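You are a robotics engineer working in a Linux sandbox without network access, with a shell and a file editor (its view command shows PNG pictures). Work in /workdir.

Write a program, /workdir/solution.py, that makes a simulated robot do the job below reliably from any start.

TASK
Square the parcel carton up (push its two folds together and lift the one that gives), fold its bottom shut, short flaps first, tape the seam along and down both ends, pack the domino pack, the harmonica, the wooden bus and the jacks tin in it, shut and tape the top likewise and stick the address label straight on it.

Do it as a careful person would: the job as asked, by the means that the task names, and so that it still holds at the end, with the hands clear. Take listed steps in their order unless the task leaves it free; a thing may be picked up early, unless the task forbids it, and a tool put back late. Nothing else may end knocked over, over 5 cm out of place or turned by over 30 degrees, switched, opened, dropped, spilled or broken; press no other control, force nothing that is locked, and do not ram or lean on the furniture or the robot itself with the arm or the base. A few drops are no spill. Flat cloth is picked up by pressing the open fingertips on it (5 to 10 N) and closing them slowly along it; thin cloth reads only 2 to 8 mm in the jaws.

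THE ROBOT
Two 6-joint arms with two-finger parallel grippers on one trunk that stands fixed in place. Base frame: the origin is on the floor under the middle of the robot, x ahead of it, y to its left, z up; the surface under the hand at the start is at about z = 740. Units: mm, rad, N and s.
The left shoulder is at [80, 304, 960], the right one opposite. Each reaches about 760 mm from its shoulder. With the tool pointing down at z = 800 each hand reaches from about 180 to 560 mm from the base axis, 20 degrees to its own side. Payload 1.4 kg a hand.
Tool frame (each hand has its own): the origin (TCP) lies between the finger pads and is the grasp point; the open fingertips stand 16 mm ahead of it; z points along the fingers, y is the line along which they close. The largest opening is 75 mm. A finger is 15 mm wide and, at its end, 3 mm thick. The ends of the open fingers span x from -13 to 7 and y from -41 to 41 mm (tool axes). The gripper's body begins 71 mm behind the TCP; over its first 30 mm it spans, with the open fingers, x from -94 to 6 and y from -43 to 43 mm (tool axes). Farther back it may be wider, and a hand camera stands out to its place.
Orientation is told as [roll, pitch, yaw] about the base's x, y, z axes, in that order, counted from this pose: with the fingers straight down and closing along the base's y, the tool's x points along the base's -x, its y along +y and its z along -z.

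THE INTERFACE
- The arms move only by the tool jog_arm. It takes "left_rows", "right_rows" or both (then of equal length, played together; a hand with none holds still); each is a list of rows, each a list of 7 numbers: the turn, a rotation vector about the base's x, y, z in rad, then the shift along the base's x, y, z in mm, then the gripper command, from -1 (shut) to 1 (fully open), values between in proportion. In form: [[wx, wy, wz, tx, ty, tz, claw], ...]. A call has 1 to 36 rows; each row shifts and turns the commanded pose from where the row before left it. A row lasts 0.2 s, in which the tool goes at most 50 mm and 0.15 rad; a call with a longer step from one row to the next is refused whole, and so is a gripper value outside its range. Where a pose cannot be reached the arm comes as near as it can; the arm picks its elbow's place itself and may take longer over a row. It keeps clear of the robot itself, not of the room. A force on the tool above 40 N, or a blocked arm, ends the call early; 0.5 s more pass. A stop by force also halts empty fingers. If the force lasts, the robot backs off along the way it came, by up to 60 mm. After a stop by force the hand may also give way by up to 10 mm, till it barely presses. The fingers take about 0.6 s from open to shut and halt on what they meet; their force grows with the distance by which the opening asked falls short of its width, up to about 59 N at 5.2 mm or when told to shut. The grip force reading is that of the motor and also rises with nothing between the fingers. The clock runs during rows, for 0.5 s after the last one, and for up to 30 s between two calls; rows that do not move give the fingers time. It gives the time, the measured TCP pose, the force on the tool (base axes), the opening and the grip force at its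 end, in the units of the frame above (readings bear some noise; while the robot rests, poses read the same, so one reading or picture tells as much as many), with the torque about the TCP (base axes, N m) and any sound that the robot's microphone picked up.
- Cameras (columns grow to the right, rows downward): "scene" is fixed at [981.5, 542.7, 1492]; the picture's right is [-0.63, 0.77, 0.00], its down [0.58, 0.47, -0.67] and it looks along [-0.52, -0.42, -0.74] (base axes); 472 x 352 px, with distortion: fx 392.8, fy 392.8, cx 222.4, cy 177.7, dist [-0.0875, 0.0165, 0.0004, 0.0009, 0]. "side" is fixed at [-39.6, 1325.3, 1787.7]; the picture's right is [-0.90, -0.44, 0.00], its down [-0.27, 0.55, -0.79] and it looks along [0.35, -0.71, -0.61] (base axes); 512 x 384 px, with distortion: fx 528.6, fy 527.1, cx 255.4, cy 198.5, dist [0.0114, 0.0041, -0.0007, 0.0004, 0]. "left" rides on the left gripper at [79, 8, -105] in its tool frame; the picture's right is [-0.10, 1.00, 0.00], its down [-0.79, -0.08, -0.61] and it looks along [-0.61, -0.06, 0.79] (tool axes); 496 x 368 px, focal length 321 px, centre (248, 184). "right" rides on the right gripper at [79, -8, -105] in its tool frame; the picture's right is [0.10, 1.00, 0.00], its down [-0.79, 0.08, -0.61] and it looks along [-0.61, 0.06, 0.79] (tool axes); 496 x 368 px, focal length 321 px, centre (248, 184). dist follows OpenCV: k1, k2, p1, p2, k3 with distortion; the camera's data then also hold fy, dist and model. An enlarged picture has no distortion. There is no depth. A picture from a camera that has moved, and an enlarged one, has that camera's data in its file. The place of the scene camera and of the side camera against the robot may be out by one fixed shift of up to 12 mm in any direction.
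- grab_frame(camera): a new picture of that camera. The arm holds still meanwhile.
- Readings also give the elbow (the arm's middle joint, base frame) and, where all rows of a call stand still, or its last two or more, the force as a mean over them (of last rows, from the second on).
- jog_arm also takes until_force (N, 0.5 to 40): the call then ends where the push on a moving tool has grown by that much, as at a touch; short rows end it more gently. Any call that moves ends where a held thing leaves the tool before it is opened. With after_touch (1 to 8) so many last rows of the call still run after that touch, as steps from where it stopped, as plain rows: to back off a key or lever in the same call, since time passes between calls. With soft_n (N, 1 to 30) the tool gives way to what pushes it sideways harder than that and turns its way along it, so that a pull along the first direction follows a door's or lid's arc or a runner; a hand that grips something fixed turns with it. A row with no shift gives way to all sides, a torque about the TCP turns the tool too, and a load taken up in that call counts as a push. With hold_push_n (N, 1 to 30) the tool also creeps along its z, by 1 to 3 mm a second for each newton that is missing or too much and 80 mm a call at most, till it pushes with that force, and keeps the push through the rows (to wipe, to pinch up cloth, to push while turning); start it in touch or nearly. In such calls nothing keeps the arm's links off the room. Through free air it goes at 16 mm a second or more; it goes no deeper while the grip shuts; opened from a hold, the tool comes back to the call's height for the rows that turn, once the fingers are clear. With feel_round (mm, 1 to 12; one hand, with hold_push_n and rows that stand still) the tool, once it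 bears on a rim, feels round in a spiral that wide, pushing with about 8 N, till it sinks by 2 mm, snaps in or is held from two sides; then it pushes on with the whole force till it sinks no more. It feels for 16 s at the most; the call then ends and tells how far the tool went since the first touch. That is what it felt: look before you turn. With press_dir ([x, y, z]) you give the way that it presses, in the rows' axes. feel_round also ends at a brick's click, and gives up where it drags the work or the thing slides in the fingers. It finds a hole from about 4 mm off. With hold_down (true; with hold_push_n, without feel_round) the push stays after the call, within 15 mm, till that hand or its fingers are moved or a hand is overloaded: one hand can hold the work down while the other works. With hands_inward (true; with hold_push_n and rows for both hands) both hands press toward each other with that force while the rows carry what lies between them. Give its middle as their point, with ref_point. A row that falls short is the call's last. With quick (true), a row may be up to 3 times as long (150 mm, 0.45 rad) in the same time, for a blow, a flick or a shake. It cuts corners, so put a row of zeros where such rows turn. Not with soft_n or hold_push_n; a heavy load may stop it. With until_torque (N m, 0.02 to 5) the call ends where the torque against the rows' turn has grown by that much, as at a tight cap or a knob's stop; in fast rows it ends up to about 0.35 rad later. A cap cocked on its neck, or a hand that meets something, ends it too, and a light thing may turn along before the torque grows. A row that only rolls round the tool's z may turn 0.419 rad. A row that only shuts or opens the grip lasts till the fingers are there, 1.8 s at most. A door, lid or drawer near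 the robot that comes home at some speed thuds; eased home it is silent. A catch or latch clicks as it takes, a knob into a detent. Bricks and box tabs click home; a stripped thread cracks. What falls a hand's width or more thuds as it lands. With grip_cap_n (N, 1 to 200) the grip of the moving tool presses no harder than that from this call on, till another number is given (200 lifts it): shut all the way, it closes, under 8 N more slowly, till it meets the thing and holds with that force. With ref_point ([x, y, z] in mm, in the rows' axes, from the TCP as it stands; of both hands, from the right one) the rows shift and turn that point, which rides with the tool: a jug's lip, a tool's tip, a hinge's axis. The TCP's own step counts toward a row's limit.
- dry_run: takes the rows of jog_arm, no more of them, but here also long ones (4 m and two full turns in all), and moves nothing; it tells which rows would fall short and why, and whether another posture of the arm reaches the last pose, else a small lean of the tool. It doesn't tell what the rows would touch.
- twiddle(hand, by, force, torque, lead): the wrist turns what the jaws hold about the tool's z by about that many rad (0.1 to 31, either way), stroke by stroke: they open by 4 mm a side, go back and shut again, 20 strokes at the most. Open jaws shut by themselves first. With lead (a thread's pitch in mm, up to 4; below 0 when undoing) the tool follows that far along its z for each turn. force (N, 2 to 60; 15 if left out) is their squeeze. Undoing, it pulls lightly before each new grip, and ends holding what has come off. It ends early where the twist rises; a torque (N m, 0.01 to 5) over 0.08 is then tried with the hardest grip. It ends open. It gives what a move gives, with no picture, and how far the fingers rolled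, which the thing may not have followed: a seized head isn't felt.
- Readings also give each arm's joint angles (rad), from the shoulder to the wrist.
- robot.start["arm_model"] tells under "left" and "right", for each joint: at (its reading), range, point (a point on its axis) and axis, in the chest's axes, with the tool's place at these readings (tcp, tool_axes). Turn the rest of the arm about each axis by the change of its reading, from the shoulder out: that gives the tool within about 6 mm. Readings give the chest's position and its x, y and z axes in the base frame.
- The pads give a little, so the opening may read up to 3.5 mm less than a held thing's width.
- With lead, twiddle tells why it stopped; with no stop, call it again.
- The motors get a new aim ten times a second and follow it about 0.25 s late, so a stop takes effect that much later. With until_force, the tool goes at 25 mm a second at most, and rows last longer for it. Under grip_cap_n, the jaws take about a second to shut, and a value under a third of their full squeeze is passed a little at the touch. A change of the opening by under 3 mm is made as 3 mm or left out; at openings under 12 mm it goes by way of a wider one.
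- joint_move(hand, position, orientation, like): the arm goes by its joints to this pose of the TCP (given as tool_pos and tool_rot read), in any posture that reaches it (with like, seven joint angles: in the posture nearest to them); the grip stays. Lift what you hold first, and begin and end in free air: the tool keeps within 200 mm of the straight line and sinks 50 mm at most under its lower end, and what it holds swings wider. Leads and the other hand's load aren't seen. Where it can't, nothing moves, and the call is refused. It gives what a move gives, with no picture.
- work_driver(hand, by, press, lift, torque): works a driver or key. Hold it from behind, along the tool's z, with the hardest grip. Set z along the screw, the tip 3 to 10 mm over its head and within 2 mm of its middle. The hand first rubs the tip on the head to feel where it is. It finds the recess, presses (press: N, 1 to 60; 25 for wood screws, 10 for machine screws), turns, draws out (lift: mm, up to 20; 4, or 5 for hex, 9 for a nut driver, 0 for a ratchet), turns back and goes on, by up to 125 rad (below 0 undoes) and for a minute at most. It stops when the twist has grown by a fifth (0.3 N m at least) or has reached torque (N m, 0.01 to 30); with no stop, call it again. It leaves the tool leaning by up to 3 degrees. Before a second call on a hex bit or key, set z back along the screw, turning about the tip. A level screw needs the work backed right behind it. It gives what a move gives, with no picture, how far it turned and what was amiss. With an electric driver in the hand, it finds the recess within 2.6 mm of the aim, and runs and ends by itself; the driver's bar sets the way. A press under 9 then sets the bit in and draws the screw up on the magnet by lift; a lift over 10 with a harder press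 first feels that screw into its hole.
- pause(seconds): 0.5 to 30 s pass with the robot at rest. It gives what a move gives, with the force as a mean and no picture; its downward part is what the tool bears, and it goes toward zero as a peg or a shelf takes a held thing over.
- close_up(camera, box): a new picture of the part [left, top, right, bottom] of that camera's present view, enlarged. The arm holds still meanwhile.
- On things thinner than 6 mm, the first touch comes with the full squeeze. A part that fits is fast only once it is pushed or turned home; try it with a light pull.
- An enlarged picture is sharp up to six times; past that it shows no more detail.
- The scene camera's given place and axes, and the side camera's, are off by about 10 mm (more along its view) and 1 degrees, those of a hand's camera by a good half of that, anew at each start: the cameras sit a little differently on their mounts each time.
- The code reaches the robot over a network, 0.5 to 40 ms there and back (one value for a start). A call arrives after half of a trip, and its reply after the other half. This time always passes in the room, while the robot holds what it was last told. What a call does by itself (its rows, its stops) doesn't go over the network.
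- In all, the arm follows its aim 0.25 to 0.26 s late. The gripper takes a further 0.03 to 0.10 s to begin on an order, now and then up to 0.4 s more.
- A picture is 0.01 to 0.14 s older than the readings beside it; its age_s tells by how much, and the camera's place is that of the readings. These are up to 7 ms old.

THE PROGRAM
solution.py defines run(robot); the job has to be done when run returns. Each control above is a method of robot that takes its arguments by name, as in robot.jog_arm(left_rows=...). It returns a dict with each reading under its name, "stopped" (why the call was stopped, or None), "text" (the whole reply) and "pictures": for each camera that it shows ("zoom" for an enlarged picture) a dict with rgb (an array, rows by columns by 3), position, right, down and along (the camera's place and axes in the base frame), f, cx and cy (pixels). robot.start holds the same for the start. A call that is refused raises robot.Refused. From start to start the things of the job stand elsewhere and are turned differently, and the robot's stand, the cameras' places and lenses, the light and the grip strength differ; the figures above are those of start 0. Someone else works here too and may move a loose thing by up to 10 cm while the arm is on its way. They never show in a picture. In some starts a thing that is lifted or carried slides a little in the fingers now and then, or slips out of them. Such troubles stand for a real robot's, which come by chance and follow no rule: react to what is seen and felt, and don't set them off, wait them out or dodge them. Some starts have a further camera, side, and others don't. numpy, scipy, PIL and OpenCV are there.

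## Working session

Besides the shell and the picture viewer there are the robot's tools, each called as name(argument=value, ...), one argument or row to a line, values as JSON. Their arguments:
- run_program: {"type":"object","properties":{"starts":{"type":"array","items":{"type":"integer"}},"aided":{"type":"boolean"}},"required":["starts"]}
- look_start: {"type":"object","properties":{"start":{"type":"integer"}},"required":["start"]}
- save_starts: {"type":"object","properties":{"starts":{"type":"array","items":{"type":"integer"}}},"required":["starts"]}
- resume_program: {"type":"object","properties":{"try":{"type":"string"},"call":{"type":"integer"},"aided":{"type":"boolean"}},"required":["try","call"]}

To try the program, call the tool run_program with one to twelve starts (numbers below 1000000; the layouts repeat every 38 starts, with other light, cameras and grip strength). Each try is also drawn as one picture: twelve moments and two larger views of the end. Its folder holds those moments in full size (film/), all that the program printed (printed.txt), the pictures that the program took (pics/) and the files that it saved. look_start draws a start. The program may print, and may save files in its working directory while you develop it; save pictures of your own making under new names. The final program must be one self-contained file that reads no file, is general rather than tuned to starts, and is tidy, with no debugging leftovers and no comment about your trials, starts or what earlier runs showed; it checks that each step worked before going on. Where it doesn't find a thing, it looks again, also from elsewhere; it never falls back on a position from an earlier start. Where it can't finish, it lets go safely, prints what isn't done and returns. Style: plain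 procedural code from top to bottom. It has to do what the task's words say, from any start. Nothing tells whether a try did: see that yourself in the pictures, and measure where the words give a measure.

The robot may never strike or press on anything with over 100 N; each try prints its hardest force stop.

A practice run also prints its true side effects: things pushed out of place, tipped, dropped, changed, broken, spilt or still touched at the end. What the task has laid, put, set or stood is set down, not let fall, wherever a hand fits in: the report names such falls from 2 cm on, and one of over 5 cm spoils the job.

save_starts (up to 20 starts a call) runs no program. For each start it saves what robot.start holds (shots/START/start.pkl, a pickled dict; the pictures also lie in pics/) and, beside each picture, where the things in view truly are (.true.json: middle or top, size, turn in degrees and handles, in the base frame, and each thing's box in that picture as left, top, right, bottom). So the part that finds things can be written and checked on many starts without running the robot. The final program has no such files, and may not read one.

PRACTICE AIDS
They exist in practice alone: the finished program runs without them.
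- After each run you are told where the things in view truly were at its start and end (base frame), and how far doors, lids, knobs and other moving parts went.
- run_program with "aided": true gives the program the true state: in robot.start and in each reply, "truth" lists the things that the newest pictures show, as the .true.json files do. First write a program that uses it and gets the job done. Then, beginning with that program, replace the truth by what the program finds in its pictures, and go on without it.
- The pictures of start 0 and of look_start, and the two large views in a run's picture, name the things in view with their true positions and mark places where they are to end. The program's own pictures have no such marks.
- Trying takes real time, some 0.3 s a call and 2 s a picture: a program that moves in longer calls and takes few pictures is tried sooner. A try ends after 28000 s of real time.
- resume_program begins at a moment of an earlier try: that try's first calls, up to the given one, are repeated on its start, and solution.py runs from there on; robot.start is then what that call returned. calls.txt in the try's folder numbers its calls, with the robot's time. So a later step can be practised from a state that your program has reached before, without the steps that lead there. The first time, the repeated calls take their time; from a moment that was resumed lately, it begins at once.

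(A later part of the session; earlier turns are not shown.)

```bash
cd /workdir; cat src/p5_carton.py src/p6_tape.py
```

```text
# ---------------------------------------------------------------- the carton
# A carton is told by its stance and eight figures: x, y, yaw, the angle between its walls, and the
# folds of the two short and the two long flaps at the end that is worked on.

SQUARE = np.pi / 2
HALF_LONG, HALF_SHORT = (LONG + CARD) / 2, (SHORT + CARD) / 2
HINGE_RISE = (SHORT_WALL / 2, SHORT_WALL / 2, LONG_WALL / 2, LONG_WALL / 2)
RIM = -LONG_WALL / 2 - FLAP
LOWER_FINGER = vec(0, -FULL_OPENING / 2, 16)


def carton_frame(stance, figures):
    """The carton's middle, its long way, the way across, and the way to the end that is worked on."""
    x, y, yaw, shear = figures[:4]
    along = heading(yaw)
    if stance == "lying":
        return vec(x, y, BOARD_TOP + CARD / 2 + HALF_SHORT * np.sin(shear)), along, Z, cross(Z, along)
    height = LONG_WALL / 2 + (FLAP if stance == "on flaps" else CARD / 2)
    return vec(x, y, BOARD_TOP + height), along, cross(along, Z), Z


def walls(stance, figures):
    """Middle and outward direction of the two short and the two long walls."""
    middle, along, across, _ = carton_frame(stance, figures)
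    sine, cosine = np.sin(figures[3]), np.cos(figures[3])
    return ([(middle + s * HALF_LONG * along, s * (along * sine + across * cosine)) for s in (1, -1)]
            + [(middle + s * HALF_SHORT * (across * sine - along * cosine), s * across) for s in (1, -1)])


def carton_solid(stance, figures):
    up, solid = carton_frame(stance, figures)[3], []
    other_end = SQUARE if stance == "on bottom" else 0
    for (middle, out), rise, length, fold in zip(walls(stance, figures), HINGE_RISE, (SHORT, SHORT, LONG, LONG), figures[4:]):
        edge = cross(up, out)
        solid.append((middle, axes(out, edge, up), vec(CARD / 2, length / 2 + CARD / 2, rise)))
        for way, angle in ((up, fold), (-up, other_end)):
            flap, face = way * np.cos(angle) - out * np.sin(angle), out * np.cos(angle) + way * np.sin(angle)
            solid.append((middle + way * rise + flap * FLAP / 2, axes(face, edge, flap), vec(CARD, length - 6, FLAP) / 2))
    return solid


def expect_carton(stance=None, place=None, yaw=None, shear=None, short=None, long=None):
    """Note what a step should have made of the carton."""
    figures = state["carton"][1].copy()
    for part, value in ((slice(0, 2), place), (2, yaw), (3, shear), (slice(4, 6), short), (slice(6, 8), long)):
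        if value is not None:
            figures[part] = value
    state["carton"] = stance or state["carton"][0], figures
    state["solids"]["carton"] = carton_solid(*state["carton"])


def card_signals(views):
    return [signal(view, ["card", "shaded card"], ["board", "wood", "white", "black", "steel"], ["gun"]) for view in views]


def see_carton(shear=0.02, short=0.02, long=0.02):
    """Measure the carton; the arguments tell how unsure its angles are. It is sought further if it has moved."""
    stance, figures = state["carton"]
    views = []
    for toward, doubt in ((1.2, 1), (0.6, 4), (1.7, 6)):
        middle = carton_frame(stance, figures)[0]
        views += look({hand: middle + Z * 25 for hand in HANDS}, 450, toward)
        signals, spread = card_signals(views), vec(12, 12, 0.08, shear, short, short, long, long)
        rough = fit_shape(views, signals, lambda f: carton_solid(stance, [*f, *figures[3:]]), figures[:3], 2 * doubt * spread[:3], 10)[0]
        found, quality = fit_shape(views, signals, lambda f: carton_solid(stance, f), vec(*rough, *figures[3:]),
                                   spread * vec(0.5, 0.5, 0.5, 1, 1, 1, 1, 1), 22)
        report("carton", views, found, quality)
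        if quality > 0.45:
            state["carton"] = stance, found
            expect_carton()
            return found
    raise RuntimeError("the carton is not where or how it should be")


def hinges(kind):
    """Each hand's short or long flap of the standing carton: its hinge's middle, the way out, and its number."""
    numbers = (0, 1) if kind == "short" else (2, 3)
    sides = walls(*state["carton"])
    chosen = {hand: max(numbers, key=lambda k: SIDE[hand] * sides[k][1][1]) for hand in HANDS}
    return {hand: (sides[k][0] + Z * HINGE_RISE[k], sides[k][1], k) for hand, k in chosen.items()}


def flap_face(hinge, fold):
    """The outward direction of a flap's outer face."""
    return hinge[1] * np.cos(fold) + Z * np.sin(fold)


def on_flap(hinge, fold, radius, gap):
    return hinge[0] + flap_face(hinge, fold + SQUARE) * radius + flap_face(hinge, fold) * gap


def leaning_in(hand, out, lean):
    """Turns a tool that points down so that it leans against a face that looks along `out`."""
    return rot(Z * (azimuth(SIDE[hand] * out) - SQUARE)) @ rot(X * -SIDE[hand] * lean)


def pointing(toward, tilt):
    """Fingers tilted from straight down toward an azimuth."""
    return rot(Z * toward) @ rot(Y * -tilt) @ DOWN


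def both(pose_of, *steps):
    return {hand: [pose_of(hand, *step) for step in steps] for hand in HANDS}


def work_place(yaw):
    """Where (x, y, yaw) the carton is put so that the hands reach it and it stays clear of gun and feeder."""
    x, y, _ = state["board"]
    return vec(max(420, x - 92), np.clip(0, y - 70, y + 40 + 60 * np.cos(yaw)), yaw)


def press_down(goals, force, at=TIP):
    """Bring fingertips down on a surface at about these poses; returns by how much it lay higher."""
    move({hand: [pose, pushing(hand, pose, -force * Z, at)] for hand, pose in goals.items()}, 4, wait=1)
    return {hand: (tool_pose(hand)[0] + tool_pose(hand)[1] @ at - p - R @ at)[2] for hand, (p, R) in goals.items()}


def raised(pose, by):
    return pose[0] + Z * by, pose[1]


def see_flat():
    """Measure the flat carton."""
    flat, views = state["flat"], []
    for toward, doubt in ((1.0, 1), (0.4, 4)):
        views += look({hand: vec(*flat[:2], BOARD_TOP) + Y * 60 * SIDE[hand] for hand in HANDS}, 360, toward, 1.2)
        signals = card_signals(views)
        found = fit_shape(views, signals, lambda f: flat_solid(*f), flat, vec(25, 25, 0.1) * doubt, 10)[0]
        found, quality = fit_shape(views, signals, lambda f: flat_solid(*f), found, vec(4, 4, 0.02), 10)
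        report("flat", views, found, quality)
        if quality > 0.7:
            state["flat"], state["solids"]["carton"] = found, flat_solid(*found)
            return found
    raise RuntimeError("the flat carton is not to be seen")


def slide_flat(goal):
    """Slide the flat carton to the goal (x, y, yaw) under two fingertips."""
    start = state["flat"]

    def pose(hand, share, force=0, height=0):
        x, y, yaw = start + (goal - start) * share
        spot = vec(x, y, BOARD_TOP + 11 + height) + rot(Z * yaw) @ vec(-10, 120 * SIDE[hand], 0)
        return pushing(hand, within_reach(hand, placing(spot, pointing(-0.4 * SIDE[hand], 0.15))), -force * Z)

    travel({hand: pose(hand, 0, height=45) for hand in HANDS}, opening=0)
    move(both(pose, (0,), (0, 6)), 6, wait=1)
    held = {hand: tip_place(hand) - pose(hand, 0)[0] for hand in HANDS}
    move(both(pose, *[(share, 6) for share in (0.25, 0.5, 0.75, 1)]), 10)
    for _ in range(2):
        lags = {hand: level(pose(hand, 1)[0] + held[hand] - tip_place(hand)) for hand in HANDS}
        play({hand: [(state["aim"][hand][0] + lags[hand], state["aim"][hand][1], 0)] for hand in HANDS}, 8, 0.12)
    here = {hand: tool_pose(hand) for hand in HANDS}
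    move({hand: [raised(here[hand], 3), within_reach(hand, raised(here[hand], 50))] for hand in HANDS}, 15)
    state["flat"], state["solids"]["carton"] = goal, flat_solid(*goal)


def pin_pose(flat, forward, height):
    """The left fingertip at the free rim of the flat carton's lower layer."""
    Q = rot(Z * flat[2])
    return placing(vec(*flat[:2], BOARD_TOP) + Q @ vec(RIM + forward, 65, height), Q @ rot(Y * -0.65) @ rot(Z * -SQUARE) @ DOWN)


def shovel_pose(flat, inward, height, angle=0.0):
    """One open finger of the right hand at the fold that gives."""
    Q, lean, pitch = rot(Z * flat[2]), np.interp(angle, (0, 0.4), (0.58, 1)), np.interp(angle, (1.4, 1.75), (-0.45, 0.15))
    spot = vec(*flat[:2], BOARD_TOP) + Q @ vec(RIM + 30, inward - (LONG + SHORT) / 2, height)
    return placing(spot, Q @ rot(X * lean) @ rot(Y * pitch) @ DOWN, LOWER_FINGER)


def raised_tube(flat, shear):
    middle = flat[:2] + heading(flat[2] + SQUARE)[:2] * SHORT / 2 * (1 - np.cos(shear))
    return vec(*middle, flat[2] + SQUARE, shear, 0, 0, 0, 0)


def room_to_raise(flat):
    """The free room round both hands and the carton while its fold is raised."""
    boxes = obstacles(("table", "carton"))
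    tube = as_balls(flat_solid(*flat) + carton_solid("lying", raised_tube(flat, np.radians(124))), (np.zeros(3), np.eye(3)))
    return min(room_for("left", pin_pose(flat, -12, 0), boxes, 0), distances(tube[:, :3], boxes).min(),
               room_for("right", shovel_pose(flat, -8, 0), boxes, FULL_OPENING),
               room_for("right", shovel_pose(flat, 28, 55, 0.4), boxes, FULL_OPENING), 100 * (0.32 - abs(flat[2] + 0.08)))


def lift_fold():
    """Hold the lower layer down by its free rim, and raise the fold that gives well past upright."""
    flat, radius, finger = state["flat"], 147, LOWER_FINGER
    Q = rot(Z * flat[2])

    def pin(forward, height):
        return pin_pose(flat, forward, height)

    def shovel(inward, height):
        return shovel_pose(flat, inward, height)

    def lifting(angle):
        r = radius - 17 * min(angle, 0.7) - np.interp(angle, (1.2, 1.6), (0, 5))
        force = Q @ (1.5 * (angle < 1.5) * vec(0, np.cos(angle), -np.sin(angle)) + vec(0, np.sin(angle), np.cos(angle)))
        return pushing("right", shovel_pose(flat, 14 + radius - r * np.cos(angle), 1.5 + r * np.sin(angle), angle), force, finger)

    state["opening"].update(left=0, right=FULL_OPENING)
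    travel({"left": pin(-12, 35), "right": shovel(-8, 35)})
    pin_floor = press_down({"left": pin(-12, 0)}, 4)["left"]
    shovel_floor = 4 + press_down({"right": shovel(-8, 4)}, 2.5, finger)["right"]
    settle({"left": pin(-12, pin_floor + 6.5)}, 6)
    move({"left": [pin(8, pin_floor + 6.5), pin(8, pin_floor + 2)]}, 5)
    move({"left": [pushing("left", tool_pose("left"), Q @ vec(3, 0, -15))]}, 10)
    move({"right": [shovel(-8, shovel_floor + 1), shovel(14, shovel_floor + 1)]}, 5)
    sweep = [lifting(angle) for angle in np.radians([*range(10, 121, 10), 124])]
    move({"right": sweep}, 12)
    command("pause", seconds=8)
    move({"right": sweep[-2:5:-1]}, 12)
    shift("right", Q @ vec(0, -50, 10), 15)
    shift("right", Q @ vec(0, -40, 70))
    p, R = tool_pose("left")
    move({"left": [(p + Q @ vec(-4, 0, 15), R), (p + Q @ vec(-30, 0, 100), R), (p + Q @ vec(-35, 30, 190), R)]}, 25)
    state["carton"] = "lying", raised_tube(flat, 1.25)
    expect_carton()


def stand_up():
    """Take the lying tube by its upper long flap and stand it on its other end."""
    stance, figures = state["carton"]
    shear, yaw, goal, last_yaw = figures[3], figures[2] - SQUARE, work_place(SQUARE)[:2], -0.25
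    hinge = walls(stance, figures)[2][0] - heading(yaw) * LONG_WALL / 2

    def holding(hinge, yaw, slope, free):
        frame = rot(Z * yaw) @ rot(Y * slope)
        fingers = vec(np.cos(0.7), np.sin(0.7), 0)
        return hinge - frame @ vec(free, 10, 0), frame @ axes(cross(-Z, fingers), -Z, fingers)

    def tipped(angle, lift):
        tall, deep = SHORT + CARD, LONG_WALL + FLAP
        out = tall * np.sin(angle) - deep * np.cos(angle) - HALF_SHORT
        height = (tall * np.sin(shear) + CARD / 2) * np.cos(angle) + deep * np.sin(angle) + lift
        return holding(vec(*goal, BOARD_TOP) + rot(Z * last_yaw) @ vec(out, -HALF_SHORT * np.cos(shear), height),
                       last_yaw, min(angle + 0.15, SQUARE), 60)

    p, R = holding(hinge, yaw, 0.6, 52)
    ahead, left = heading(yaw), heading(yaw + SQUARE)
    p = vec(*p[:2], hinge[2] + 6) - 6 * ahead
    park("left")
    travel({"right": (p - 50 * ahead - 40 * left + 50 * Z, R)}, opening=56)
    move({"right": [(p - 35 * ahead - 20 * left, R), (p, R)]}, 25)
    move({"right": [(p + Z * 5, R, 37), (p + Z * 15, R, 19), (p + Z * 35, R, 0), (p + Z * 60, R),
                    (p + Z * 90 - 10 * ahead, R)]}, wait=1, grip_cap_n=200)
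    if jaw_width("right") > 1:
        move({"right": [tipped(*step) for step in ((0.75, 15), (0.95, 12), (1.15, 2), (1.3, -1), (1.45, -3), (1.57, -5))]},
             25, 0.1, wait=1)
        expect_carton("on flaps", goal, last_yaw + SQUARE)
    grip(["right"], 45)
    p, R = tool_pose("right")
    move({"right": [within_reach("right", (p - 55 * R[:, 2], R))]})


def true_up(beyond, back):
    """Hold the standing tube by its short flaps, shear it beyond square so that its creases set, and bring it back."""
    stance, (x, y, yaw, shear) = state["carton"][0], state["carton"][1][:4]
    yaw, goal = wrap(yaw - SQUARE, np.pi) + SQUARE, work_place(SQUARE)[:2]
    rim = carton_frame(*state["carton"])[0][2] + SHORT_WALL / 2 + FLAP

    def pose(hand, place, yaw, shear, height):
        spot = vec(*place, rim + height) + SIDE[hand] * HALF_LONG * heading(yaw)
        return within_reach(hand, (spot, pointing(yaw + shear - np.pi, 0.55)), 0.03)

    travel({hand: pose(hand, (x, y), yaw, shear, 40) for hand in HANDS}, opening=45)
    move(both(pose, ((x, y), yaw, shear, -15)), 20)
    grip(HANDS, 0, 5, grip_cap_n=200)
    if min(map(jaw_width, HANDS)) > 1:
        move(both(pose, *[(goal, 1.36 - 0.3 * (a - SQUARE), a, -13) for a in np.linspace(SQUARE, beyond, 4)]), 15, 0.08)
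        command("pause", seconds=8)
        move(both(pose, *[(goal, SQUARE - 0.55 * (a - SQUARE), a, -14) for a in np.linspace(beyond, back, 4)]), 15, 0.08)
        expect_carton(stance, goal, SQUARE, SQUARE)
    grip(HANDS, 45, 5)
    move({hand: [within_reach(hand, raised(tool_pose(hand), 55))] for hand in HANDS})


def turn_carton(place):
    """Slide and turn the standing carton, held by an upright long flap with the right hand."""
    goal, last_yaw = place[:2], place[2]
    middle, yaw = carton_frame(*state["carton"])[0], wrap(state["carton"][1][2] - 0.8, np.pi) + 0.8

    def pose(share, back=0, lift=0):
        along = heading(yaw + (last_yaw - yaw) * share)
        spot = middle + vec(*(goal - middle[:2]) * share, LONG_WALL / 2 + 60 + lift) + HALF_SHORT * cross(along, Z)
        fingers = along * np.sin(0.7) - Z * np.cos(0.7)
        return within_reach("right", (spot - back * fingers, axes(cross(cross(Z, along), fingers), cross(Z, along), fingers)), 0.03)

    park("left")
    travel({"right": pose(0, 60, 15)}, opening=42)
    move({"right": [pose(0)]}, 25)
    grip(["right"], 0, grip_cap_n=200)
    if jaw_width("right") > 1:
        move({"right": [pose(share, lift=1) for share in np.linspace(0, 1, 6)]}, 20, 0.1)
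        expect_carton(place=goal, yaw=last_yaw)
    grip(["right"], 42)
    p, R = tool_pose("right")
    move({"right": [within_reach("right", (p - 60 * R[:, 2], R))]})


def fold_short_flaps(farthest):
    """Fold both short flaps at once, so far past flat that they spring back no higher than flat."""
    hinge = hinges("short")

    def pose(hand, degrees, force=0, radius=52, gap=0):
        fold, face = np.radians(degrees), flap_face(hinge[hand], np.radians(degrees))
        lean = np.interp(degrees, (0, 45, 90, 120, 150), (1.05, 0.9, 0.72, 0.6, 0.42))
        R = (rot(face * -SIDE[hand] * 0.3 * max(0, 1 - degrees / 60)) @ leaning_in(hand, hinge[hand][1], lean)
             @ rot(Z * -SIDE[hand] * SQUARE) @ DOWN)
        at = vec(np.interp(degrees, (55, 85), (-5, 6)), 0, 16)
        touching = placing(on_flap(hinge[hand], fold, radius, gap + CARD / 2), R, at)
        return within_reach(hand, touching) if gap else pushing(hand, touching, -force * face, at)

    travel({hand: pose(hand, 0, gap=30) for hand in HANDS}, opening=48)
    move(both(pose, *[(a, min(a / 4, 5)) for a in (5, *range(15, farthest - 5, 15), farthest)]), 10)
    command("pause", seconds=6)
    move(both(pose, (135,), (120,), (100,), (80,), (60,), (10, 0, 95, 20)), 15)
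    expect_carton(short=SQUARE)


def fold_long_flap(hand):
    """Crease one long flap while the other hand braces the opposite wall."""
    hinge, other = hinges("long"), OTHER[hand]

    def pose(hand, degrees, radius, gap, lean):
        R = leaning_in(hand, hinge[hand][1], lean) @ rot(Y * -0.24) @ DOWN
        return within_reach(hand, placing(on_flap(hinge[hand], np.radians(degrees), radius, gap + 2.5), R))

    def folding(degrees, gap=0):
        lean = np.interp(degrees, (0, 20, 45, 90), (1.35, 1.25, 0.9, 0.55))
        return pose(hand, degrees, np.interp(degrees, (10, 50), (46, 52)), gap, lean)

    def bracing(gap):
        return pose(other, 0, -9, gap, 1.25)

    travel({hand: folding(0, 25), other: bracing(25)}, opening=0)
    move({hand: [folding(0, 3)], other: [bracing(-3)]}, 10)
    move({hand: [folding(a, -3) for a in (10, 20, 35, 50, 70, 85, 97)]}, 10)
    command("pause", seconds=6)
    move({hand: [folding(70), folding(45), folding(20, 25)], other: [bracing(gap) for gap in (10, 25, 25)]}, 15)
    state["carton"][1][4 + hinge[hand][2]] = 0.9
    expect_carton()


def turn_over():
    """Lift the carton between two fingertips near one lower end, so that it swings round, and tip it on its bottom."""
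    middle, along = carton_frame(*state["carton"])[:2]
    near, goal = -along * np.sign(along[0]), work_place(0)[:2]
    grasp, reach = middle + 30 * near - 58 * Z, vec(HALF_LONG + CARD / 2 + 30, LONG_WALL / 2 + CARD / 2 + 58)
    edge = vec(*goal, BOARD_TOP) + near * (HALF_LONG + CARD / 2)

    def pose(hand, point, gap=0, force=0):
        out = SIDE[hand] * cross(near, Z)
        R = leaning_in(hand, out, 0.78) @ rot(Y * -0.24) @ DOWN
        return pushing(hand, placing(point + out * (HALF_SHORT + CARD + gap), R), -force * out)

    def above_edge(angle, lift):
        return edge + (norm(reach) + lift) * (Z * np.cos(angle) - near * np.sin(angle))

    travel({hand: pose(hand, grasp + Z * 20, 30) for hand in HANDS}, opening=0)
    move(both(pose, (grasp, 20), (grasp, 3)), 15)
    move(both(pose, (grasp, 0, 5)), 4, wait=2)
    last = above_edge(np.arctan2(*reach), -2)
    for point in (vec(*grasp[:2], BOARD_TOP + norm(reach) + 15), above_edge(0.15, 15)):
        move(both(pose, (point, 0, 5)), 10, wait=3)
    move(both(pose, *[(above_edge(angle, -2), 0, 5) for angle in (0.2, 0.45, 0.7)], (last, 0, 5)), 8, wait=1)
    move(both(pose, (last,)), 5)
    move(both(pose, (last, 30)), 15)
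    expect_carton("on bottom", goal + 20 * near[:2], shear=np.pi - state["carton"][1][3], short=0, long=0)


# ---------------------------------------------------------------- taping

GUN_GRASP = vec(-48, -17.5, -4)         # the tool's place in the gun's frame
FINGER_EDGE = vec(6, 0, 16)
ROLLER_AT_WALL = HALF_LONG + CARD / 2 + ROLLER_RADIUS
FAR_SLANT, NEAR_SLANT, TAPE_END = 0.38, 0.88, -43


def gun_grasp(x, y, yaw):
    """The grasp on the lying gun's handle, tilted as far as the trunk allows, and the gun's pose in that hand."""
    Q = rot(Z * yaw)
    for tilt in np.arange(0.8, 0.34, -0.05):
        pose = vec(x, y, BOARD_TOP + GUN_HALF_WIDTH) + Q @ GUN_GRASP, Q @ pointing(0, tilt)
        q = motor_joints("right", pose)[0]
        if own_room("right", q, arm_balls("right", q, hand_balls("right", 55))) > -8:
            break
    return pose, (pointing(0, tilt).T @ -GUN_GRASP, pointing(0, tilt).T)


def find_gun():
    """Measure the tape gun where it lies."""
    views = []
    for toward, distance in ((0, 330), (0.8, 400), (-0.8, 400)):
        views += look({"right": vec(*state["gun"][:2], BOARD_TOP)}, distance, toward, 1.3)
        found, quality = see_gun(views)
        report("gun", views, found, quality)
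        if quality > 0.5:
            state["gun"], state["solids"]["gun"] = found, lying_gun(*found)
            return found
    raise RuntimeError("the tape gun is not to be seen")


def take_gun():
    for _ in range(3):
        grasp, state["in hand"] = gun_grasp(*find_gun())
        travel({"right": raised(grasp, 65)}, opening=55)
        move({"right": [grasp]}, 20)
        grip(["right"], 0, 5, grip_cap_n=200)
        if 17 < jaw_width("right") < 27:
            state["load"]["right"] = as_balls(state["solids"].pop("gun"), grasp)
            move({"right": [raised(grasp, 80)]}, 20)
            return
        grip(["right"], 55)
        move({"right": [raised(grasp, 80)]})
    raise RuntimeError("the tape gun cannot be taken")


def measure_gun_in_hand():
    """Where the gun sits in the fingers, from the hand's own camera."""
    view = snapshot("right")
    (p, R), (middle, turned) = view["tool"], state["in hand"]

    def held(f):
        return rot(f[3:]) @ middle + f[:3], rot(f[3:]) @ turned

    found, quality = fit_shape([view], [signal(view, ["red", "orange"], ["board", "wood", "white", "card"])],
                               lambda f: gun_solid(p + R @ held(f)[0], R @ held(f)[1], nose=False),
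                               np.zeros(6), vec(2, 0.5, 2, 0.01, 0.06, 0.01))
    state["in hand"] = held(found)
    report("held gun", [view], found, quality)


def put_gun_back():
    x, y, yaw = state["gun home"]
    middle, turned = state["in hand"]
    R = rot(Z * yaw) @ turned.T
    pose = vec(x, y, BOARD_TOP + GUN_HALF_WIDTH) - R @ middle, R
    travel({"right": raised(pose, 50)}, speed=30)
    settle({"right": raised(pose, 15)})
    move({"right": [raised(pose, -4)]}, 5, wait=1)
    grip(["right"], 55)
    state["load"]["right"], state["gun"], state["solids"]["gun"] = np.zeros((0, 4)), state["gun home"], lying_gun(x, y, yaw)
    move({"right": [raised(pose, 75)]})


def roller_pose(top, near, in_hand, ahead, height, slant):
    """The pose that has the gun's roller so far toward the seam's near end, and the roller's place in the tool's frame."""
    handle, across, at = near * np.sin(slant) + Z * np.cos(slant), cross(Z, near), in_hand[0] + in_hand[1] @ ROLLER
    return placing(top + near * ahead + Z * height, axes(-handle, cross(handle, across), across) @ in_hand[1].T, at), at


def room_to_tape(place, in_hand, doubt=0):
    """Above zero where the right arm gets to both ends of the seam, also if the carton is off this place by the doubt."""
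    if doubt:
        return min(room_to_tape(place + s * doubt * off, in_hand) for off in np.diag((1, 1, 0.006)) for s in (1, -1))
    top, rooms = vec(*place[:2], carton_frame(*state["carton"])[0][2] + (LONG_WALL + CARD) / 2), []
    for step in ((-ROLLER_AT_WALL - 12, TAPE_END, FAR_SLANT), (ROLLER_AT_WALL, 8, NEAR_SLANT), (ROLLER_AT_WALL, TAPE_END, NEAR_SLANT)):
        q, margin = motor_joints("right", roller_pose(top, -heading(place[2]), in_hand, *step)[0])
        rooms.append(100 * margin)
    return min(*rooms, own_room("right", q, arm_balls("right", q, hand_balls("right", 22))) + 10)


def taping_place(in_hand):
    x, y, _ = state["board"]
    places = [vec(max(400, x - 120) + ahead, max(-100, y - 125) + aside, yaw)
              for ahead in range(0, 61, 10) for aside in (0, 15, 30) for yaw in np.arange(0.05, 0.42, 0.05)]
    places.sort(key=lambda place: -room_to_tape(place, in_hand))
    return max(places[:60], key=lambda place: room_to_tape(place, in_hand, 12))


def tape_seam():
    """Hold the long flaps down, and lay one strip up the far end, along the seam and down the near end."""
    middle, along = carton_frame(*state["carton"])[:2]
    near, top = -along * np.sign(along[0]), middle + Z * (LONG_WALL + CARD) / 2
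    across, wall = cross(Z, near), ROLLER_AT_WALL

    def holding(ahead, aside, inward, height=0, force=0):
        R = pointing(azimuth(-near) - inward, 0.75)
        return pushing("left", placing(top + near * ahead + across * aside + Z * height, R, FINGER_EDGE), -force * Z, FINGER_EDGE)

    def rolling(ahead, height, slant, forward=0, down=0):
        pose, at = roller_pose(top, near, state["in hand"], ahead, height, slant)
        return pushing("right", pose, near * forward - Z * down, at)

    def roll(*steps, speed=6):
        move({"right": [rolling(*step) for step in steps]}, speed, 0.06, wait=1)
        report("roller", [], (top, near), 0)

    park("right")
    travel({"left": holding(72, 0, 0.6, 85)}, opening=FULL_OPENING)
    move({"left": [holding(72, 0, 0.6)]}, 15)
    move({"left": [holding(72, 0, 0.6, force=16)]}, 5, wait=2)
    expect_carton(long=SQUARE)
    take_gun()
    travel({"right": rolling(-wall - 12, 35, 0.6)}, speed=30)
    measure_gun_in_hand()
    move({"right": [rolling(-wall - 12, 0, 0.5), rolling(-wall - 12, TAPE_END, FAR_SLANT)]}, 20)
    measure_gun_in_hand()
    settle({"right": rolling(-wall - 9, TAPE_END, FAR_SLANT)})
    state["heard"] = ""
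    roll((-wall, TAPE_END, FAR_SLANT, 6), speed=4)
    roll((-wall, -25, 0.4, 5), (-wall, -8, 0.42, 2), (-wall, 0, 0.45, 1.5))
    roll((4 - wall, 8, 0.52, 1, 1), (13 - wall, ROLLER_RADIUS, 0.6, 0, 5), (-80, ROLLER_RADIUS, 0.65, 0, 7))
    move({"left": [holding(72, 0, 0.6, 5), holding(72, 0, 0.6, 22)]}, 10)
    move({"left": [holding(60, -50, 0.9, 25), holding(30, -56, 1.2, 25), holding(-20, -56, 1.4, 25), holding(-20, -56, 1.4)]},
         20, opening=0)
    move({"left": [holding(-20, -56, 1.4, force=16)]}, 5, wait=1)
    roll((-30, ROLLER_RADIUS, 0.65, 0, 7), (50, ROLLER_RADIUS, 0.7, 0, 7), (100, ROLLER_RADIUS, NEAR_SLANT, 0, 5))
    roll((wall - 13, ROLLER_RADIUS, NEAR_SLANT, 1, 3), (wall - 1, 5, NEAR_SLANT, 1), (wall, -12, NEAR_SLANT, -2, 1), (wall, -30, NEAR_SLANT, -4, 1),
         (wall, TAPE_END, NEAR_SLANT, -4, 1))
    roll((wall, TAPE_END, 0.62, -4, 1))
    roll((wall, TAPE_END, 0.7), (wall + 25, -35, 0.8), (wall + 15, 50, 0.8), speed=10)
    move({"left": [raised(tool_pose("left"), 10), raised(tool_pose("left"), 50)]}, 20)
    park("left")
    put_gun_back()
```

```bash
cd /workdir; cat src/p7_pack.py src/p8_label.py src/p9_run.py; cat dev/dbg.py
```

```text
# ---------------------------------------------------------------- packing
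# The things go side by side into the middle of the carton, clear of the sweep of its short flaps.
# Each has its hand, its place across the carton, that hand's lean, and the height that it stands on.

PACKING = {"harmonica": ("left", -47, -0.3, 0), "wooden bus": ("right", 40, 0.3, 0),
           "domino pack": ("left", -4, -0.05, 0), "jacks tin": ("left", -4, -0.1, 28)}
CARTON_FLOOR = BOARD_TOP + 2 * CARD
OFF_MIDDLE = 8          # the fingers stand so far beyond the carton's middle when the hand fits its opening
SPOTS = {"left": ((-80, 370), (-110, 170), (30, 440), (0, 240), (-60, 0), (-170, 450), (100, 100)),
         "right": ((20, -420), (120, -400), (-110, -420), (-60, -200), (-60, 0), (100, -100))}


def note_item(name, figures):
    state["items"][name], state["solids"][name] = figures, item_solid(name, *figures)


def find_items(hand, names, first=()):
    """Look down on one spot after another until these things are found."""
    views, missing = [], list(names)
    for spot in [*first, *(state["board"][:2] + spot for spot in SPOTS[hand])]:
        views += look({hand: vec(*spot, BOARD_TOP)}, 360, 0, 1.3)
        for name in list(missing):
            found, quality = see_item(name, views)
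            report(name, views, found, quality)
            if quality > 0.5:
                note_item(name, found)
                missing.remove(name)
        if not missing:
            return
    raise RuntimeError("the " + " and the ".join(missing) + " cannot be found")


def item_grasp(name, figures, turn, lean, pitch):
    """The pose in which the fingers straddle a thing, a little off its middle unless it is round."""
    (middle, _, half), yaw = item_solid(name, *figures)[0], figures[2] + turn
    spot = vec(*middle[:2], max(middle[2] + half[2] - 14, BOARD_TOP + 4) + 20 * abs(lean))
    return placing(spot + heading(yaw) * OFF_MIDDLE * (name != "jacks tin"), rot(Z * yaw) @ rot(X * lean) @ pointing(0, pitch))


def backed_off(pose, by):
    return pose[0] - by * pose[1][:, 2], pose[1]


def room_at_item(name, pose, boxes):
    hand, width = PACKING[name][0], ITEMS[name][0][1]
    return min(room_for(hand, raised(pose, 8), boxes, width + 23), room_for(hand, raised(pose, 8), boxes, width - 10),
               room_for(hand, backed_off(pose, 60), boxes, width + 23))


def best_way(name, figures):
    """Turn, lean and pitch of the best grasp: one with room enough, and if possible upright."""
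    boxes = obstacles([name])
    turns = np.arange(0, 2 * np.pi, np.pi / 8 if name == "jacks tin" else np.pi)
    ways = [(turn, lean, pitch) for turn in turns for lean in np.arange(-3, 4) * 0.15 for pitch in (0, 0.25, -0.25, 0.5, 0.75)]

    def worth(way):
        room = room_at_item(name, item_grasp(name, figures, *way), boxes)
        return min(room, 12) + 4 * min(room - 4, 0) - 8 * abs(way[1]) - 28 * abs(way[2])

    return max(ways, key=worth)


def take_item(name):
    """Grasp a thing and lift it; returns the turn, lean and pitch of the grasp."""
    hand, width = PACKING[name][0], ITEMS[name][0][1]
    park(OTHER[hand])
    for _ in range(6):
        figures = state["items"][name]
        way = best_way(name, figures)
        p, R = item_grasp(name, figures, *way)
        travel({hand: within_reach(hand, (p + R @ vec(25, 0, -95), R))}, width + 23, skip=[name])
        view = snapshot(hand)
        found, quality = see_item(name, [view], figures)
        report(name, [view], found, quality)
        if quality < 0.45:
            find_items(hand, [name], [figures[:2]])
            continue
        found[2] = figures[2] + wrap(found[2] - figures[2], np.pi) * (name != "jacks tin")
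        note_item(name, found)
        if norm(found[:2] - figures[:2]) > 15 or abs(found[2] - figures[2]) > 0.2:
            continue
        grasp = item_grasp(name, found, *way)
        settle({hand: backed_off(grasp, 35)}, 30)
        move({hand: [grasp]}, 12)
        grip([hand], 0, 7, grip_cap_n=18)
        if 0.55 * width < jaw_width(hand) < width + 6:
            middle = (state["solids"][name][0][0] - grasp[0]) @ grasp[1]
            state["held"], state["load"][hand] = vec(middle[0], middle[2], way[2]), as_balls(state["solids"].pop(name), grasp)
            move({hand: [backed_off(grasp, 60)]}, 20)
            return way
        grip([hand], width + 23)
        move({hand: [backed_off(grasp, 60)]})
    raise RuntimeError(f"the {name} cannot be taken")


def in_fingers(held):
    """Middle and axes of a held thing in the tool's frame, from its place along x and z and its pitch."""
    return vec(held[0], 0, held[1]), DOWN @ rot(Y * held[2])


def measure_held(name):
    view = snapshot(PACKING[name][0])
    p, R = view["tool"]
    found, quality = fit_shape([view], [signal(view, ITEMS[name][1], ["board", "wood", "card", "shaded card"])],
                               lambda f: item_shape(name, p + R @ in_fingers(f)[0], R @ in_fingers(f)[1], 2),
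                               state["held"], vec(4, 2, 0.06))
    report("held " + name, [view], item_shape(name, p + R @ in_fingers(found)[0], R @ in_fingers(found)[1]), quality)
    if quality > 0.45:
        state["held"] = found


def setting_down(name, held, spot, R):
    """The pose with rotation R that has the held thing over the spot, and its lowest corner at the spot's height."""
    middle, turned = in_fingers(held)
    return placing(spot + Z * (np.abs((R @ turned)[2]) @ ITEMS[name][0] / 2), R, middle)


def release(name, pose, gap):
    hand = PACKING[name][0]
    move({hand: [backed_off(pose, 45), pose]}, 12, wait=1)
    grip([hand], jaw_width(hand) + gap)
    state["load"][hand] = np.zeros((0, 4))
    move({hand: [backed_off(pose, 45)]}, 20)


def set_aside(name, way):
    """Lay the held thing on a free part of its hand's side of the board, where it can be taken upright."""
    hand, (x, y, _), boxes = PACKING[name][0], state["board"], obstacles()
    others = obstacles(["table"])

    def laying(place):
        return setting_down(name, state["held"], vec(*place[:2], BOARD_TOP + 1.5), item_grasp(name, place, 0, *way[1:])[1])

    def worth(place):
        balls = as_balls(item_solid(name, *place), (np.zeros(3), np.eye(3)))
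        room = min((distances(balls[:, :3], others) - balls[:, 3]).min() / 2, SIDE[hand] * (balls[:, 1] - y).min() - 215,
                   room_at_item(name, item_grasp(name, place, 0, 0, 0), boxes))
        return min(room, room_at_item(name, laying(place), boxes)) if room > 0 else room

    place = max((vec(x + ahead, y + SIDE[hand] * aside, yaw) for ahead in range(-135, 136, 30)
                 for aside in range(240, 421, 30) for yaw in np.arange(-2, 2.1, 0.5)),
                key=lambda place: min(worth(place), 15) - 0.01 * abs(place[0] - 380))
    travel({hand: backed_off(laying(place), 60)})
    settle({hand: backed_off(laying(place), 45)})
    release(name, laying(place), 20)
    note_item(name, place)


def carton_place():
    return vec(*state["carton"][1][:2], wrap(state["carton"][1][2], np.pi))


def in_carton(name, place, held):
    """The pose that has the held thing in its place in the carton, as nearly as the hand fits the opening."""
    _, across, lean, height = PACKING[name]
    Q, along = rot(Z * place[2]), np.clip(0, OFF_MIDDLE - held[0] - 4, OFF_MIDDLE - held[0] + 4)
    return setting_down(name, held, vec(*place[:2], CARTON_FLOOR + height + 2) + Q @ vec(along, across, 0), Q @ rot(X * lean) @ DOWN)


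def reach_to_pack(place):
    """The least margin to the joints' limits on the way into a carton that stands at this place."""
    return min(motor_joints(PACKING[name][0], backed_off(in_carton(name, place, vec(OFF_MIDDLE, 15, 0)), by))[1]
               for name in PACKING for by in (0, 45))


def packing_place():
    x, y, _ = state["board"]
    return max((vec(max(375, x - 128) + ahead, y + aside, yaw) for ahead in (0, 15, 30) for aside in range(-110, 101, 15)
                for yaw in np.arange(-0.2, 0.31, 0.1)), key=reach_to_pack)


def put_in(name):
    """Lower the held thing into the open carton and let go of it."""
    hand, place = PACKING[name][0], carton_place()
    above = within_reach(hand, backed_off(in_carton(name, place, state["held"]), 205 - PACKING[name][3]))
    travel({hand: above})
    measure_held(name)
    pose = in_carton(name, place, state["held"])
    entering = within_reach(hand, backed_off(pose, 105 - PACKING[name][3]), 0.05)
    settle({hand: entering}, 25)
    release(name, pose, 8)
    move({hand: [entering, above]}, 25)
    del state["items"][name]


# ---------------------------------------------------------------- the label

# Fingertip place and tool axes, in the label's frame, of a pinch on the corner that overhangs the feeder.
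LABEL_PINCH = vec(-35, 14, 1), rot(Y * 0.33) @ rot(X * 0.22) @ pointing(-0.8, SQUARE) @ rot(Z * -SQUARE)
LABEL_ON_LID = vec(4, 32, 0)


def note_label(figures):
    state["label"], state["solids"]["label"] = figures, label_solid(*figures)
    state["solids"]["feeder"] = feeder_solid(*(figures[:2] + 33 * heading(figures[2])[:2]), figures[2])


def at_label(middle, yaw, offset=(0, 0, 0)):
    Q = rot(Z * yaw)
    return placing(middle + Q @ (LABEL_PINCH[0] + offset), Q @ LABEL_PINCH[1])


def take_label():
    """Pinch the label's free end and peel it off the feeder."""
    back = -unit(level(LABEL_PINCH[1][:, 2]))
    for toward in (0.3, 0.9, -0.3):
        views = look({"left": vec(*state["label"][:2], BOARD_TOP + FEEDER[2])}, 280, toward, 1.3)
        found, quality = see_label(views)
        report("label", views, found, quality)
        if quality < 0.45:
            continue
        note_label(found)
        middle, yaw = vec(*found[:2], BOARD_TOP + FEEDER[2]), found[2]
        travel({"left": at_label(middle, yaw, 45 * back)}, 30)
        settle({"left": at_label(middle, yaw, 35 * back)})
        move({"left": [at_label(middle, yaw)]}, 12)
        grip(["left"], 0, 5, grip_cap_n=200)
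        if jaw_width("left") > 0.2:
            move({"left": [at_label(middle, yaw, offset) for offset in ((-8, 0, 12), (-28, 0, 40), (-50, 0, 90))]}, 8)
            state["load"]["left"] = as_balls([(middle + rot(Z * yaw) @ vec(0, 0, -15), rot(Z * yaw), vec(50, 38, 20))], at_label(middle, yaw))
            del state["solids"]["label"]
            return
        grip(["left"], 30)
        move({"left": [at_label(middle, yaw, 45 * back)]})
    raise RuntimeError("the label cannot be taken")


def lid_spot():
    """Where the label's middle belongs on the shut carton, and the yaw of the seam."""
    middle, yaw = carton_frame(*state["carton"])[0], carton_place()[2]
    return middle + rot(Z * yaw) @ LABEL_ON_LID + Z * (LONG_WALL + CARD) / 2, yaw


def dabbing(middle, yaw, ahead, aside, height, force=0):
    pose = placing(middle + rot(Z * yaw) @ vec(ahead, aside, height), pointing(0.7, 0.6), FINGER_EDGE)
    return pushing("right", pose, -force * Z, FINGER_EDGE)


def lay_label():
    """Lay the label on the lid, far end first, and hold it there while the fingers draw out from under it."""
    middle, yaw = lid_spot()
    back = -unit(level(LABEL_PINCH[1][:, 2]))

    def laying(height, drawn=0):
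        return at_label(middle, yaw, vec(85 - np.sqrt(85 ** 2 - min(height, 60) ** 2), 0, height - 1) + drawn * back)

    park("right")
    travel({"left": laying(95)}, speed=25)
    settle({"left": laying(75)}, 10)
    move({"left": [laying(height) for height in (60, 50, 40, 30, 20, 12)]}, 4)
    state["load"]["left"] = np.zeros((0, 4))
    travel({"right": dabbing(middle, yaw, 32, -15, 40)}, 0)
    move({"right": [dabbing(middle, yaw, 32, -15, 6)]}, 12)
    move({"right": [dabbing(middle, yaw, 32, -15, 0, 5)]}, 4, wait=1)
    grip(["left"], 11)
    move({"left": [laying(12, 20), raised(laying(12, 45), 15)]}, 6)
    move({"left": [raised(laying(12, 70), 60)]})
    move({"right": [dabbing(middle, yaw, 32, -15, 25)]}, 10)
    park("left")


def press_label():
    middle, yaw = lid_spot()
    travel({"right": dabbing(middle, yaw, 38, 0, 25)}, 0)
    for ahead in (38, 12, -14, -40):
        move({"right": [dabbing(middle, yaw, ahead, aside, *step) for aside in (0, -27, 27)
                        for step in ((15,), (3,), (0, 4), (3,), (15,))]}, 8)
    move({"right": [dabbing(middle, yaw, -40, 27, 60)]})


# ---------------------------------------------------------------- the job

def begin(robot):
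    state.update(robot=robot, reading=robot.start, heard="", aim={}, mount={}, colour={}, items={},
                 opening={hand: FULL_OPENING for hand in HANDS}, errors={hand: np.zeros(15) for hand in HANDS},
                 load={hand: np.zeros((0, 4)) for hand in HANDS},
                 solids={"table": [(vec(500, 0, 800), np.eye(3), vec(400, 800, 70)),
                                   (vec(700, 0, 900), np.eye(3), vec(110, 500, 200))]})
    resync(*HANDS)


def furnish(board, flat, gun, label):
    """Note what stands on the table; all beyond the board's far edge and its left end is kept clear of."""
    x, y, _ = board
    state.update({"board": board, "flat": flat, "gun": gun, "gun home": gun})
    state["solids"] = {"table": [(vec(x + 200, y, 640), np.eye(3), vec(410, 900, 100)), *board_solid(*board)],
                       "beyond": [(vec(x + 356, y, 857), rot(Y * 0.38), vec(60, 300, 190)),
                                  (vec(x, y + 660, 760), np.eye(3), vec(200, 140, 25))],
                       "carton": flat_solid(*flat), "gun": lying_gun(*gun)}
    note_label(label)


def survey():
    """Calibrate on the board, and find the flat carton, the tape gun and the label."""
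    views = [make_view(hand, state["reading"]["pictures"][hand]) for hand in HANDS]
    for q in SURVEY:
        travel_joints({hand: vec(*q) for hand in HANDS})
        views += [snapshot(hand) for hand in HANDS]
    views, board, flat, misfits = calibrate(views)
    views = [dict(view, free=unhidden(view)) for view in views]
    learn_colours(views, flat_solid(*flat), board_solid(*board))
    report("survey", views, (board, flat), np.median(misfits))
    state.update(board=board, solids={})
    furnish(board, flat, see_gun([view for view in views if view["hand"] == "right"])[0],
            see_label([view for view in views if view["hand"] == "left"])[0])


def clear_board():
    """Find the things that are to be packed, and move those that lie where the carton is handled."""
    for hand in HANDS:
        find_items(hand, [name for name in PACKING if PACKING[name][0] == hand])
    for name in PACKING:
        balls = as_balls(state["solids"][name], (np.zeros(3), np.eye(3)))
        if (np.abs(balls[:, 1] - state["board"][1]) - balls[:, 3]).min() < 195:
            set_aside(name, take_item(name))


def place_flat():
    x, y, _ = state["board"]
    for _ in range(3):
        flat = see_flat()
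        if room_to_raise(flat) > 7:
            return
        slide_flat(max((vec(max(x, 450) + ahead, y + aside, yaw) for ahead in (0, 15) for aside in (-10, 0, 10, 20)
                        for yaw in (-0.2, -0.1, 0)), key=room_to_raise))


def raise_tube():
    lift_fold()
    see_carton(shear=0.15)


def stand_tube():
    stand_up()
    see_carton(shear=0.1)


def square_tube():
    true_up(np.radians(132), np.radians(91))
    see_carton(shear=0.08)


def shut_short_flaps():
    fold_short_flaps(148)
    see_carton(shear=0.04, short=0.12)


def turn_for_taping():
    in_hand = gun_grasp(*state["gun"])[1]
    goal = aim = taping_place(in_hand)
    for _ in range(3):
        turn_carton(aim)
        see_carton(shear=0.04, short=0.05)
        report("taping room", [], goal * vec(1, 1, 100), room_to_tape(carton_place(), in_hand, 6))
        if room_to_tape(carton_place(), in_hand, 6) > 0:
            return
        aim = aim + np.clip(goal - carton_place(), vec(-10, -10, -0.06), vec(10, 10, 0.06)) / 2


def shut_long_flaps():
    for hand in HANDS[::-1]:
        fold_long_flap(hand)
        see_carton(shear=0.02, long=0.15)


def tape():
    tape_seam()
    see_carton(long=0.1)


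def turn_up():
    turn_over()
    see_carton(short=0.1, long=0.1)


def pack(name):
    if reach_to_pack(carton_place()) < 0.15:
        turn_carton(packing_place())
        see_carton()
    way = take_item(name)
    if way[2]:
        set_aside(name, way)
        take_item(name)
    put_in(name)
    see_carton()


def turn_for_folding():
    turn_carton(work_place(SQUARE))
    see_carton()


def label():
    take_label()
    lay_label()
    press_label()
    see_carton()


STEPS = (("look the table over", survey), ("clear the board", clear_board), ("lay the flat carton ready", place_flat),
         ("raise the fold", raise_tube), ("stand the carton up", stand_tube), ("square the carton", square_tube),
         ("fold the bottom's short flaps", shut_short_flaps), ("turn the carton for taping", turn_for_taping),
         ("fold the bottom's long flaps", shut_long_flaps), ("tape the bottom", tape), ("turn the carton over", turn_up),
         *((f"pack the {name}", lambda name=name: pack(name)) for name in PACKING),
         ("turn the carton for folding", turn_for_folding), ("fold the top's short flaps", shut_short_flaps),
         ("turn the carton for taping again", turn_for_taping), ("fold the top's long flaps", shut_long_flaps),
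         ("tape the top", tape), ("stick the label on", label))
"""dev run: steps with checkpoints, reports against the truth"""
import os,sys,traceback
from drv import *
import lib
class Fake: pass
def true_carton(T):
    b=Fake();b.s={'truth':list(T.values())}
    c,R,th=lib.cfit(b,(),quiet=True);return c,R,th,b.now
def overlay(G,v,solids,col=(0,255,255)):
    im=np.ascontiguousarray(v['rgb'][...,::-1].clip(0,255).astype('u1'))
    for s in solids:
        for m,R,h in s:
            P=m+(G['CORNERS']*h)@R.T;px,d=G['project'](v,P)
            if d.min()<15: continue
            for a in range(8):
                for k in(1,2,4):
                    if not a&k: cv2.line(im,tuple((px[a]*8).astype(int)),tuple((px[a+k]*8).astype(int)),col,1,cv2.LINE_AA,3)
    return im
def slim(v): return dict({k:x for k,x in v.items() if k not in('tints','warmth','free')},rgb=cv2.imencode('.png',v['rgb'].astype('u1'))[1])
def fat(G,v):
    v=dict(v,rgb=cv2.imdecode(v['rgb'],1).astype('f4'));return dict(v,free=G['unhidden'](v))
def main(robot,stop=None,patch=None):
    G=load();S=G['state'];D=dict(n=0,T={},all={},k=0,t=time.time(),c=time.process_time());L=open('log.txt','w');os.makedirs('ck',exist_ok=True);os.makedirs('rep',exist_ok=True)
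    def log(*a): print(*a,file=L,flush=True)
    def command(name,**kw):
        r=getattr(robot,name)(**kw);D['n']+=1
        if 'left_tool_pos' in r: S['reading']=r
        if name=='jog_arm':
            D['T']={};h=[l for l in r['text'].split('\n') if 'heard' in l or 'out of reach' in l]
            log('  [%d] %s'%(D['n'],''.join(k[0] for k in kw if 'rows' in k)),*['%s %s F%s w%.1f'%(k[0],G['tip_place'](k).round(),np.round(r[k+'_force']),r[k+'_grip_width']) for k in G['HANDS'] if k+'_rows' in kw],r['stopped'] or '',*[x[:150] for x in h])
        else:
            D['T'].update({t['name']:t for t in r.get('truth') or []});D['all'].update(D['T'])
        return r
    def report(tag,views,found,q):
        D['k']+=1;T=D['T'];o=''
        pickle.dump(dict(tag=tag,views=[slim(v) for v in views],found=found,q=q,T=T,all=D['all'],state={k:v for k,v in S.items() if k not in('robot','reading')}),open('rep/%03d_%s.pkl'%(D['n'],tag.replace(' ','_')),'wb'))
        try: o=compare(G,tag,found,T,D['all'])
        except Exception as e: o='no truth '+repr(e)[:40] if T else str(np.round(found,2))
        log('[%d] %s q%.2f %s'%(D['n'],tag,q,o))
    G.update(command=command,report=report,log=log,D=D);first=0
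    if robot.start['time_s']>1:
        key=lambda r:np.r_[r['left_tool_pos'],r['right_tool_pos'],r['time_s']*.02,r['left_grip_width'],r['right_grip_width']]
        best=min((np.abs(pickle.load(open(f,'rb'))-key(robot.start)).sum(),-os.path.getmtime(f),f) for f in glob.glob('/workdir/runs/*/ck/*.key'))
        st,first,d=pickle.load(open(best[2][:-3]+'pkl','rb'));S.update(st,robot=robot,reading=robot.start);D.update(n=d['n'],all=d['all']);log('resumed',best[2],'%.1f'%best[0])
        names=[s[0] for s in G['STEPS']];first=names.index(first)
    else: G['begin'](robot)
    if patch: patch(G)
    for name,step in G['STEPS'][first:]:
        r=S['reading'];f='ck/%03d'%D['n']
        pickle.dump(({k:v for k,v in S.items() if k not in('robot','reading')},name,D),open(f+'.pkl','wb'))
        pickle.dump(np.r_[r['left_tool_pos'],r['right_tool_pos'],r['time_s']*.02,r['left_grip_width'],r['right_grip_width']],open(f+'.key','wb'))
        log('=== [%d] %s  t=%.0f real=%.0f cpu=%.0f'%(D['n'],name,r['time_s'],time.time()-D['t'],time.process_time()-D['c']))
        if stop and stop in name: print('stopped before',name);break
        try: step()
        except Exception as e:
            log(traceback.format_exc()[-900:]);print('FAILED',name,repr(e)[:150]);break
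    else: log('=== [%d] end t=%.0f real=%.0f cpu=%.0f'%(D['n'],S['reading']['time_s'],time.time()-D['t'],time.process_time()-D['c']))
def compare(G,tag,found,T,ALL):
    S=G['state'];deg=np.degrees;wrap=G['wrap']
    if tag=='taping room': return str(found)
    if tag=='survey': return 'board %s flat %s'%(found[0],found[1])
    g=gauge(G,ALL,S['board']);P=lambda c:g(dict(centre=c,yaw=0))[0];dy=g(dict(centre=[0,0,0],yaw=0))[1]
    if tag=='flat':
        c,y=g(T['parcel carton']);y+=np.pi/2;c=c-G['rot'](G['Z']*y)@G['Y']*75
        return 'at %s %.1f err %s %.1f'%(found[:2],deg(found[2]),found[:2]-c[:2],deg(found[2]-y))
    if tag=='carton':
        c,R,th,now=true_carton(T);c=P(c);st=S['carton'][0];m=G['carton_frame'](st,found)[0];y=np.arctan2(R[1,0],R[0,0])+dy
        end='top' if st=='on bottom' else 'bottom'
        Qc=G['rot'](G['Z']*wrap(y,np.pi));ins=[(n[:3],((P(t['centre'])-c)@Qc).round().astype(int).tolist(),int(wrap(t['yaw']-deg(y),180)),t['tilt']) for n,t in T.items() if (n in G['ITEMS'] or n=='address label') and np.linalg.norm((P(t['centre'])-c)[:2])<120]
        return (str(ins).replace(' ','')+' ' if ins else '')+'%s %s %.1f sh %.1f fl %s | err %s %.1f wz %.2f TRUE sh %.1f fl %s'%(st,found[:2],deg(found[2]),deg(found[3]),deg(found[4:]).round(),m-c,deg(wrap(found[2]-y,np.pi)),R[2,2],deg(th or 0),[round(now.get(n+' '+end+' flap',-99)) for n in('left','right','back','front')])
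    name={'gun':'red tape gun','label':'address label'}.get(tag,tag)
    if name in T:
        c,y=g(T[name]);return 'at %s %.1f err %s %.1f tilt %d'%(found[:2],deg(found[2]),found[:2]-c[:2],deg(wrap(found[2]-y-(tag=='label')*np.pi/2,np.pi)),T[name]['tilt'])
    if tag=='held gun':
        t=T['red tape gun'];p,R=G['tool_pose']('right');m,Q=S['in hand'];c=P(t['centre']);h=P(t['handles'][0])
        return '%s %s err centre %s handle %s tilt %.1f'%(found[:3],deg(found[3:]),p+R@m-c,p+R@(m+Q@lib.A(-93.5,-17.3,0))-h,deg(np.arccos((R@Q)[2,2]))-t['tilt'])
    if tag.startswith('held '):
        t=T[tag[5:]];m,Q,_=found[0];return 'err %s tilt %.0f/%d'%(m-P(t['centre']),deg(np.arccos(min(1,Q[2,2]))),t['tilt'])
    if tag=='roller':
        top,near=found;p,R=G['tool_pose']('right');m,Q=S['in hand'];d=p+R@(m+Q@G['ROLLER'])-top;Rg=R@Q
        return 'along %.1f side %.1f up %.1f psi %.2f roll %.2f yaw %.2f'%(d@near,d@np.cross(G['Z'],near),d[2],np.arctan2(-Rg[:,0]@near,-Rg[2,0]),Rg[2,2],Rg[:,2]@near)
    return str(np.round(found,2))
```

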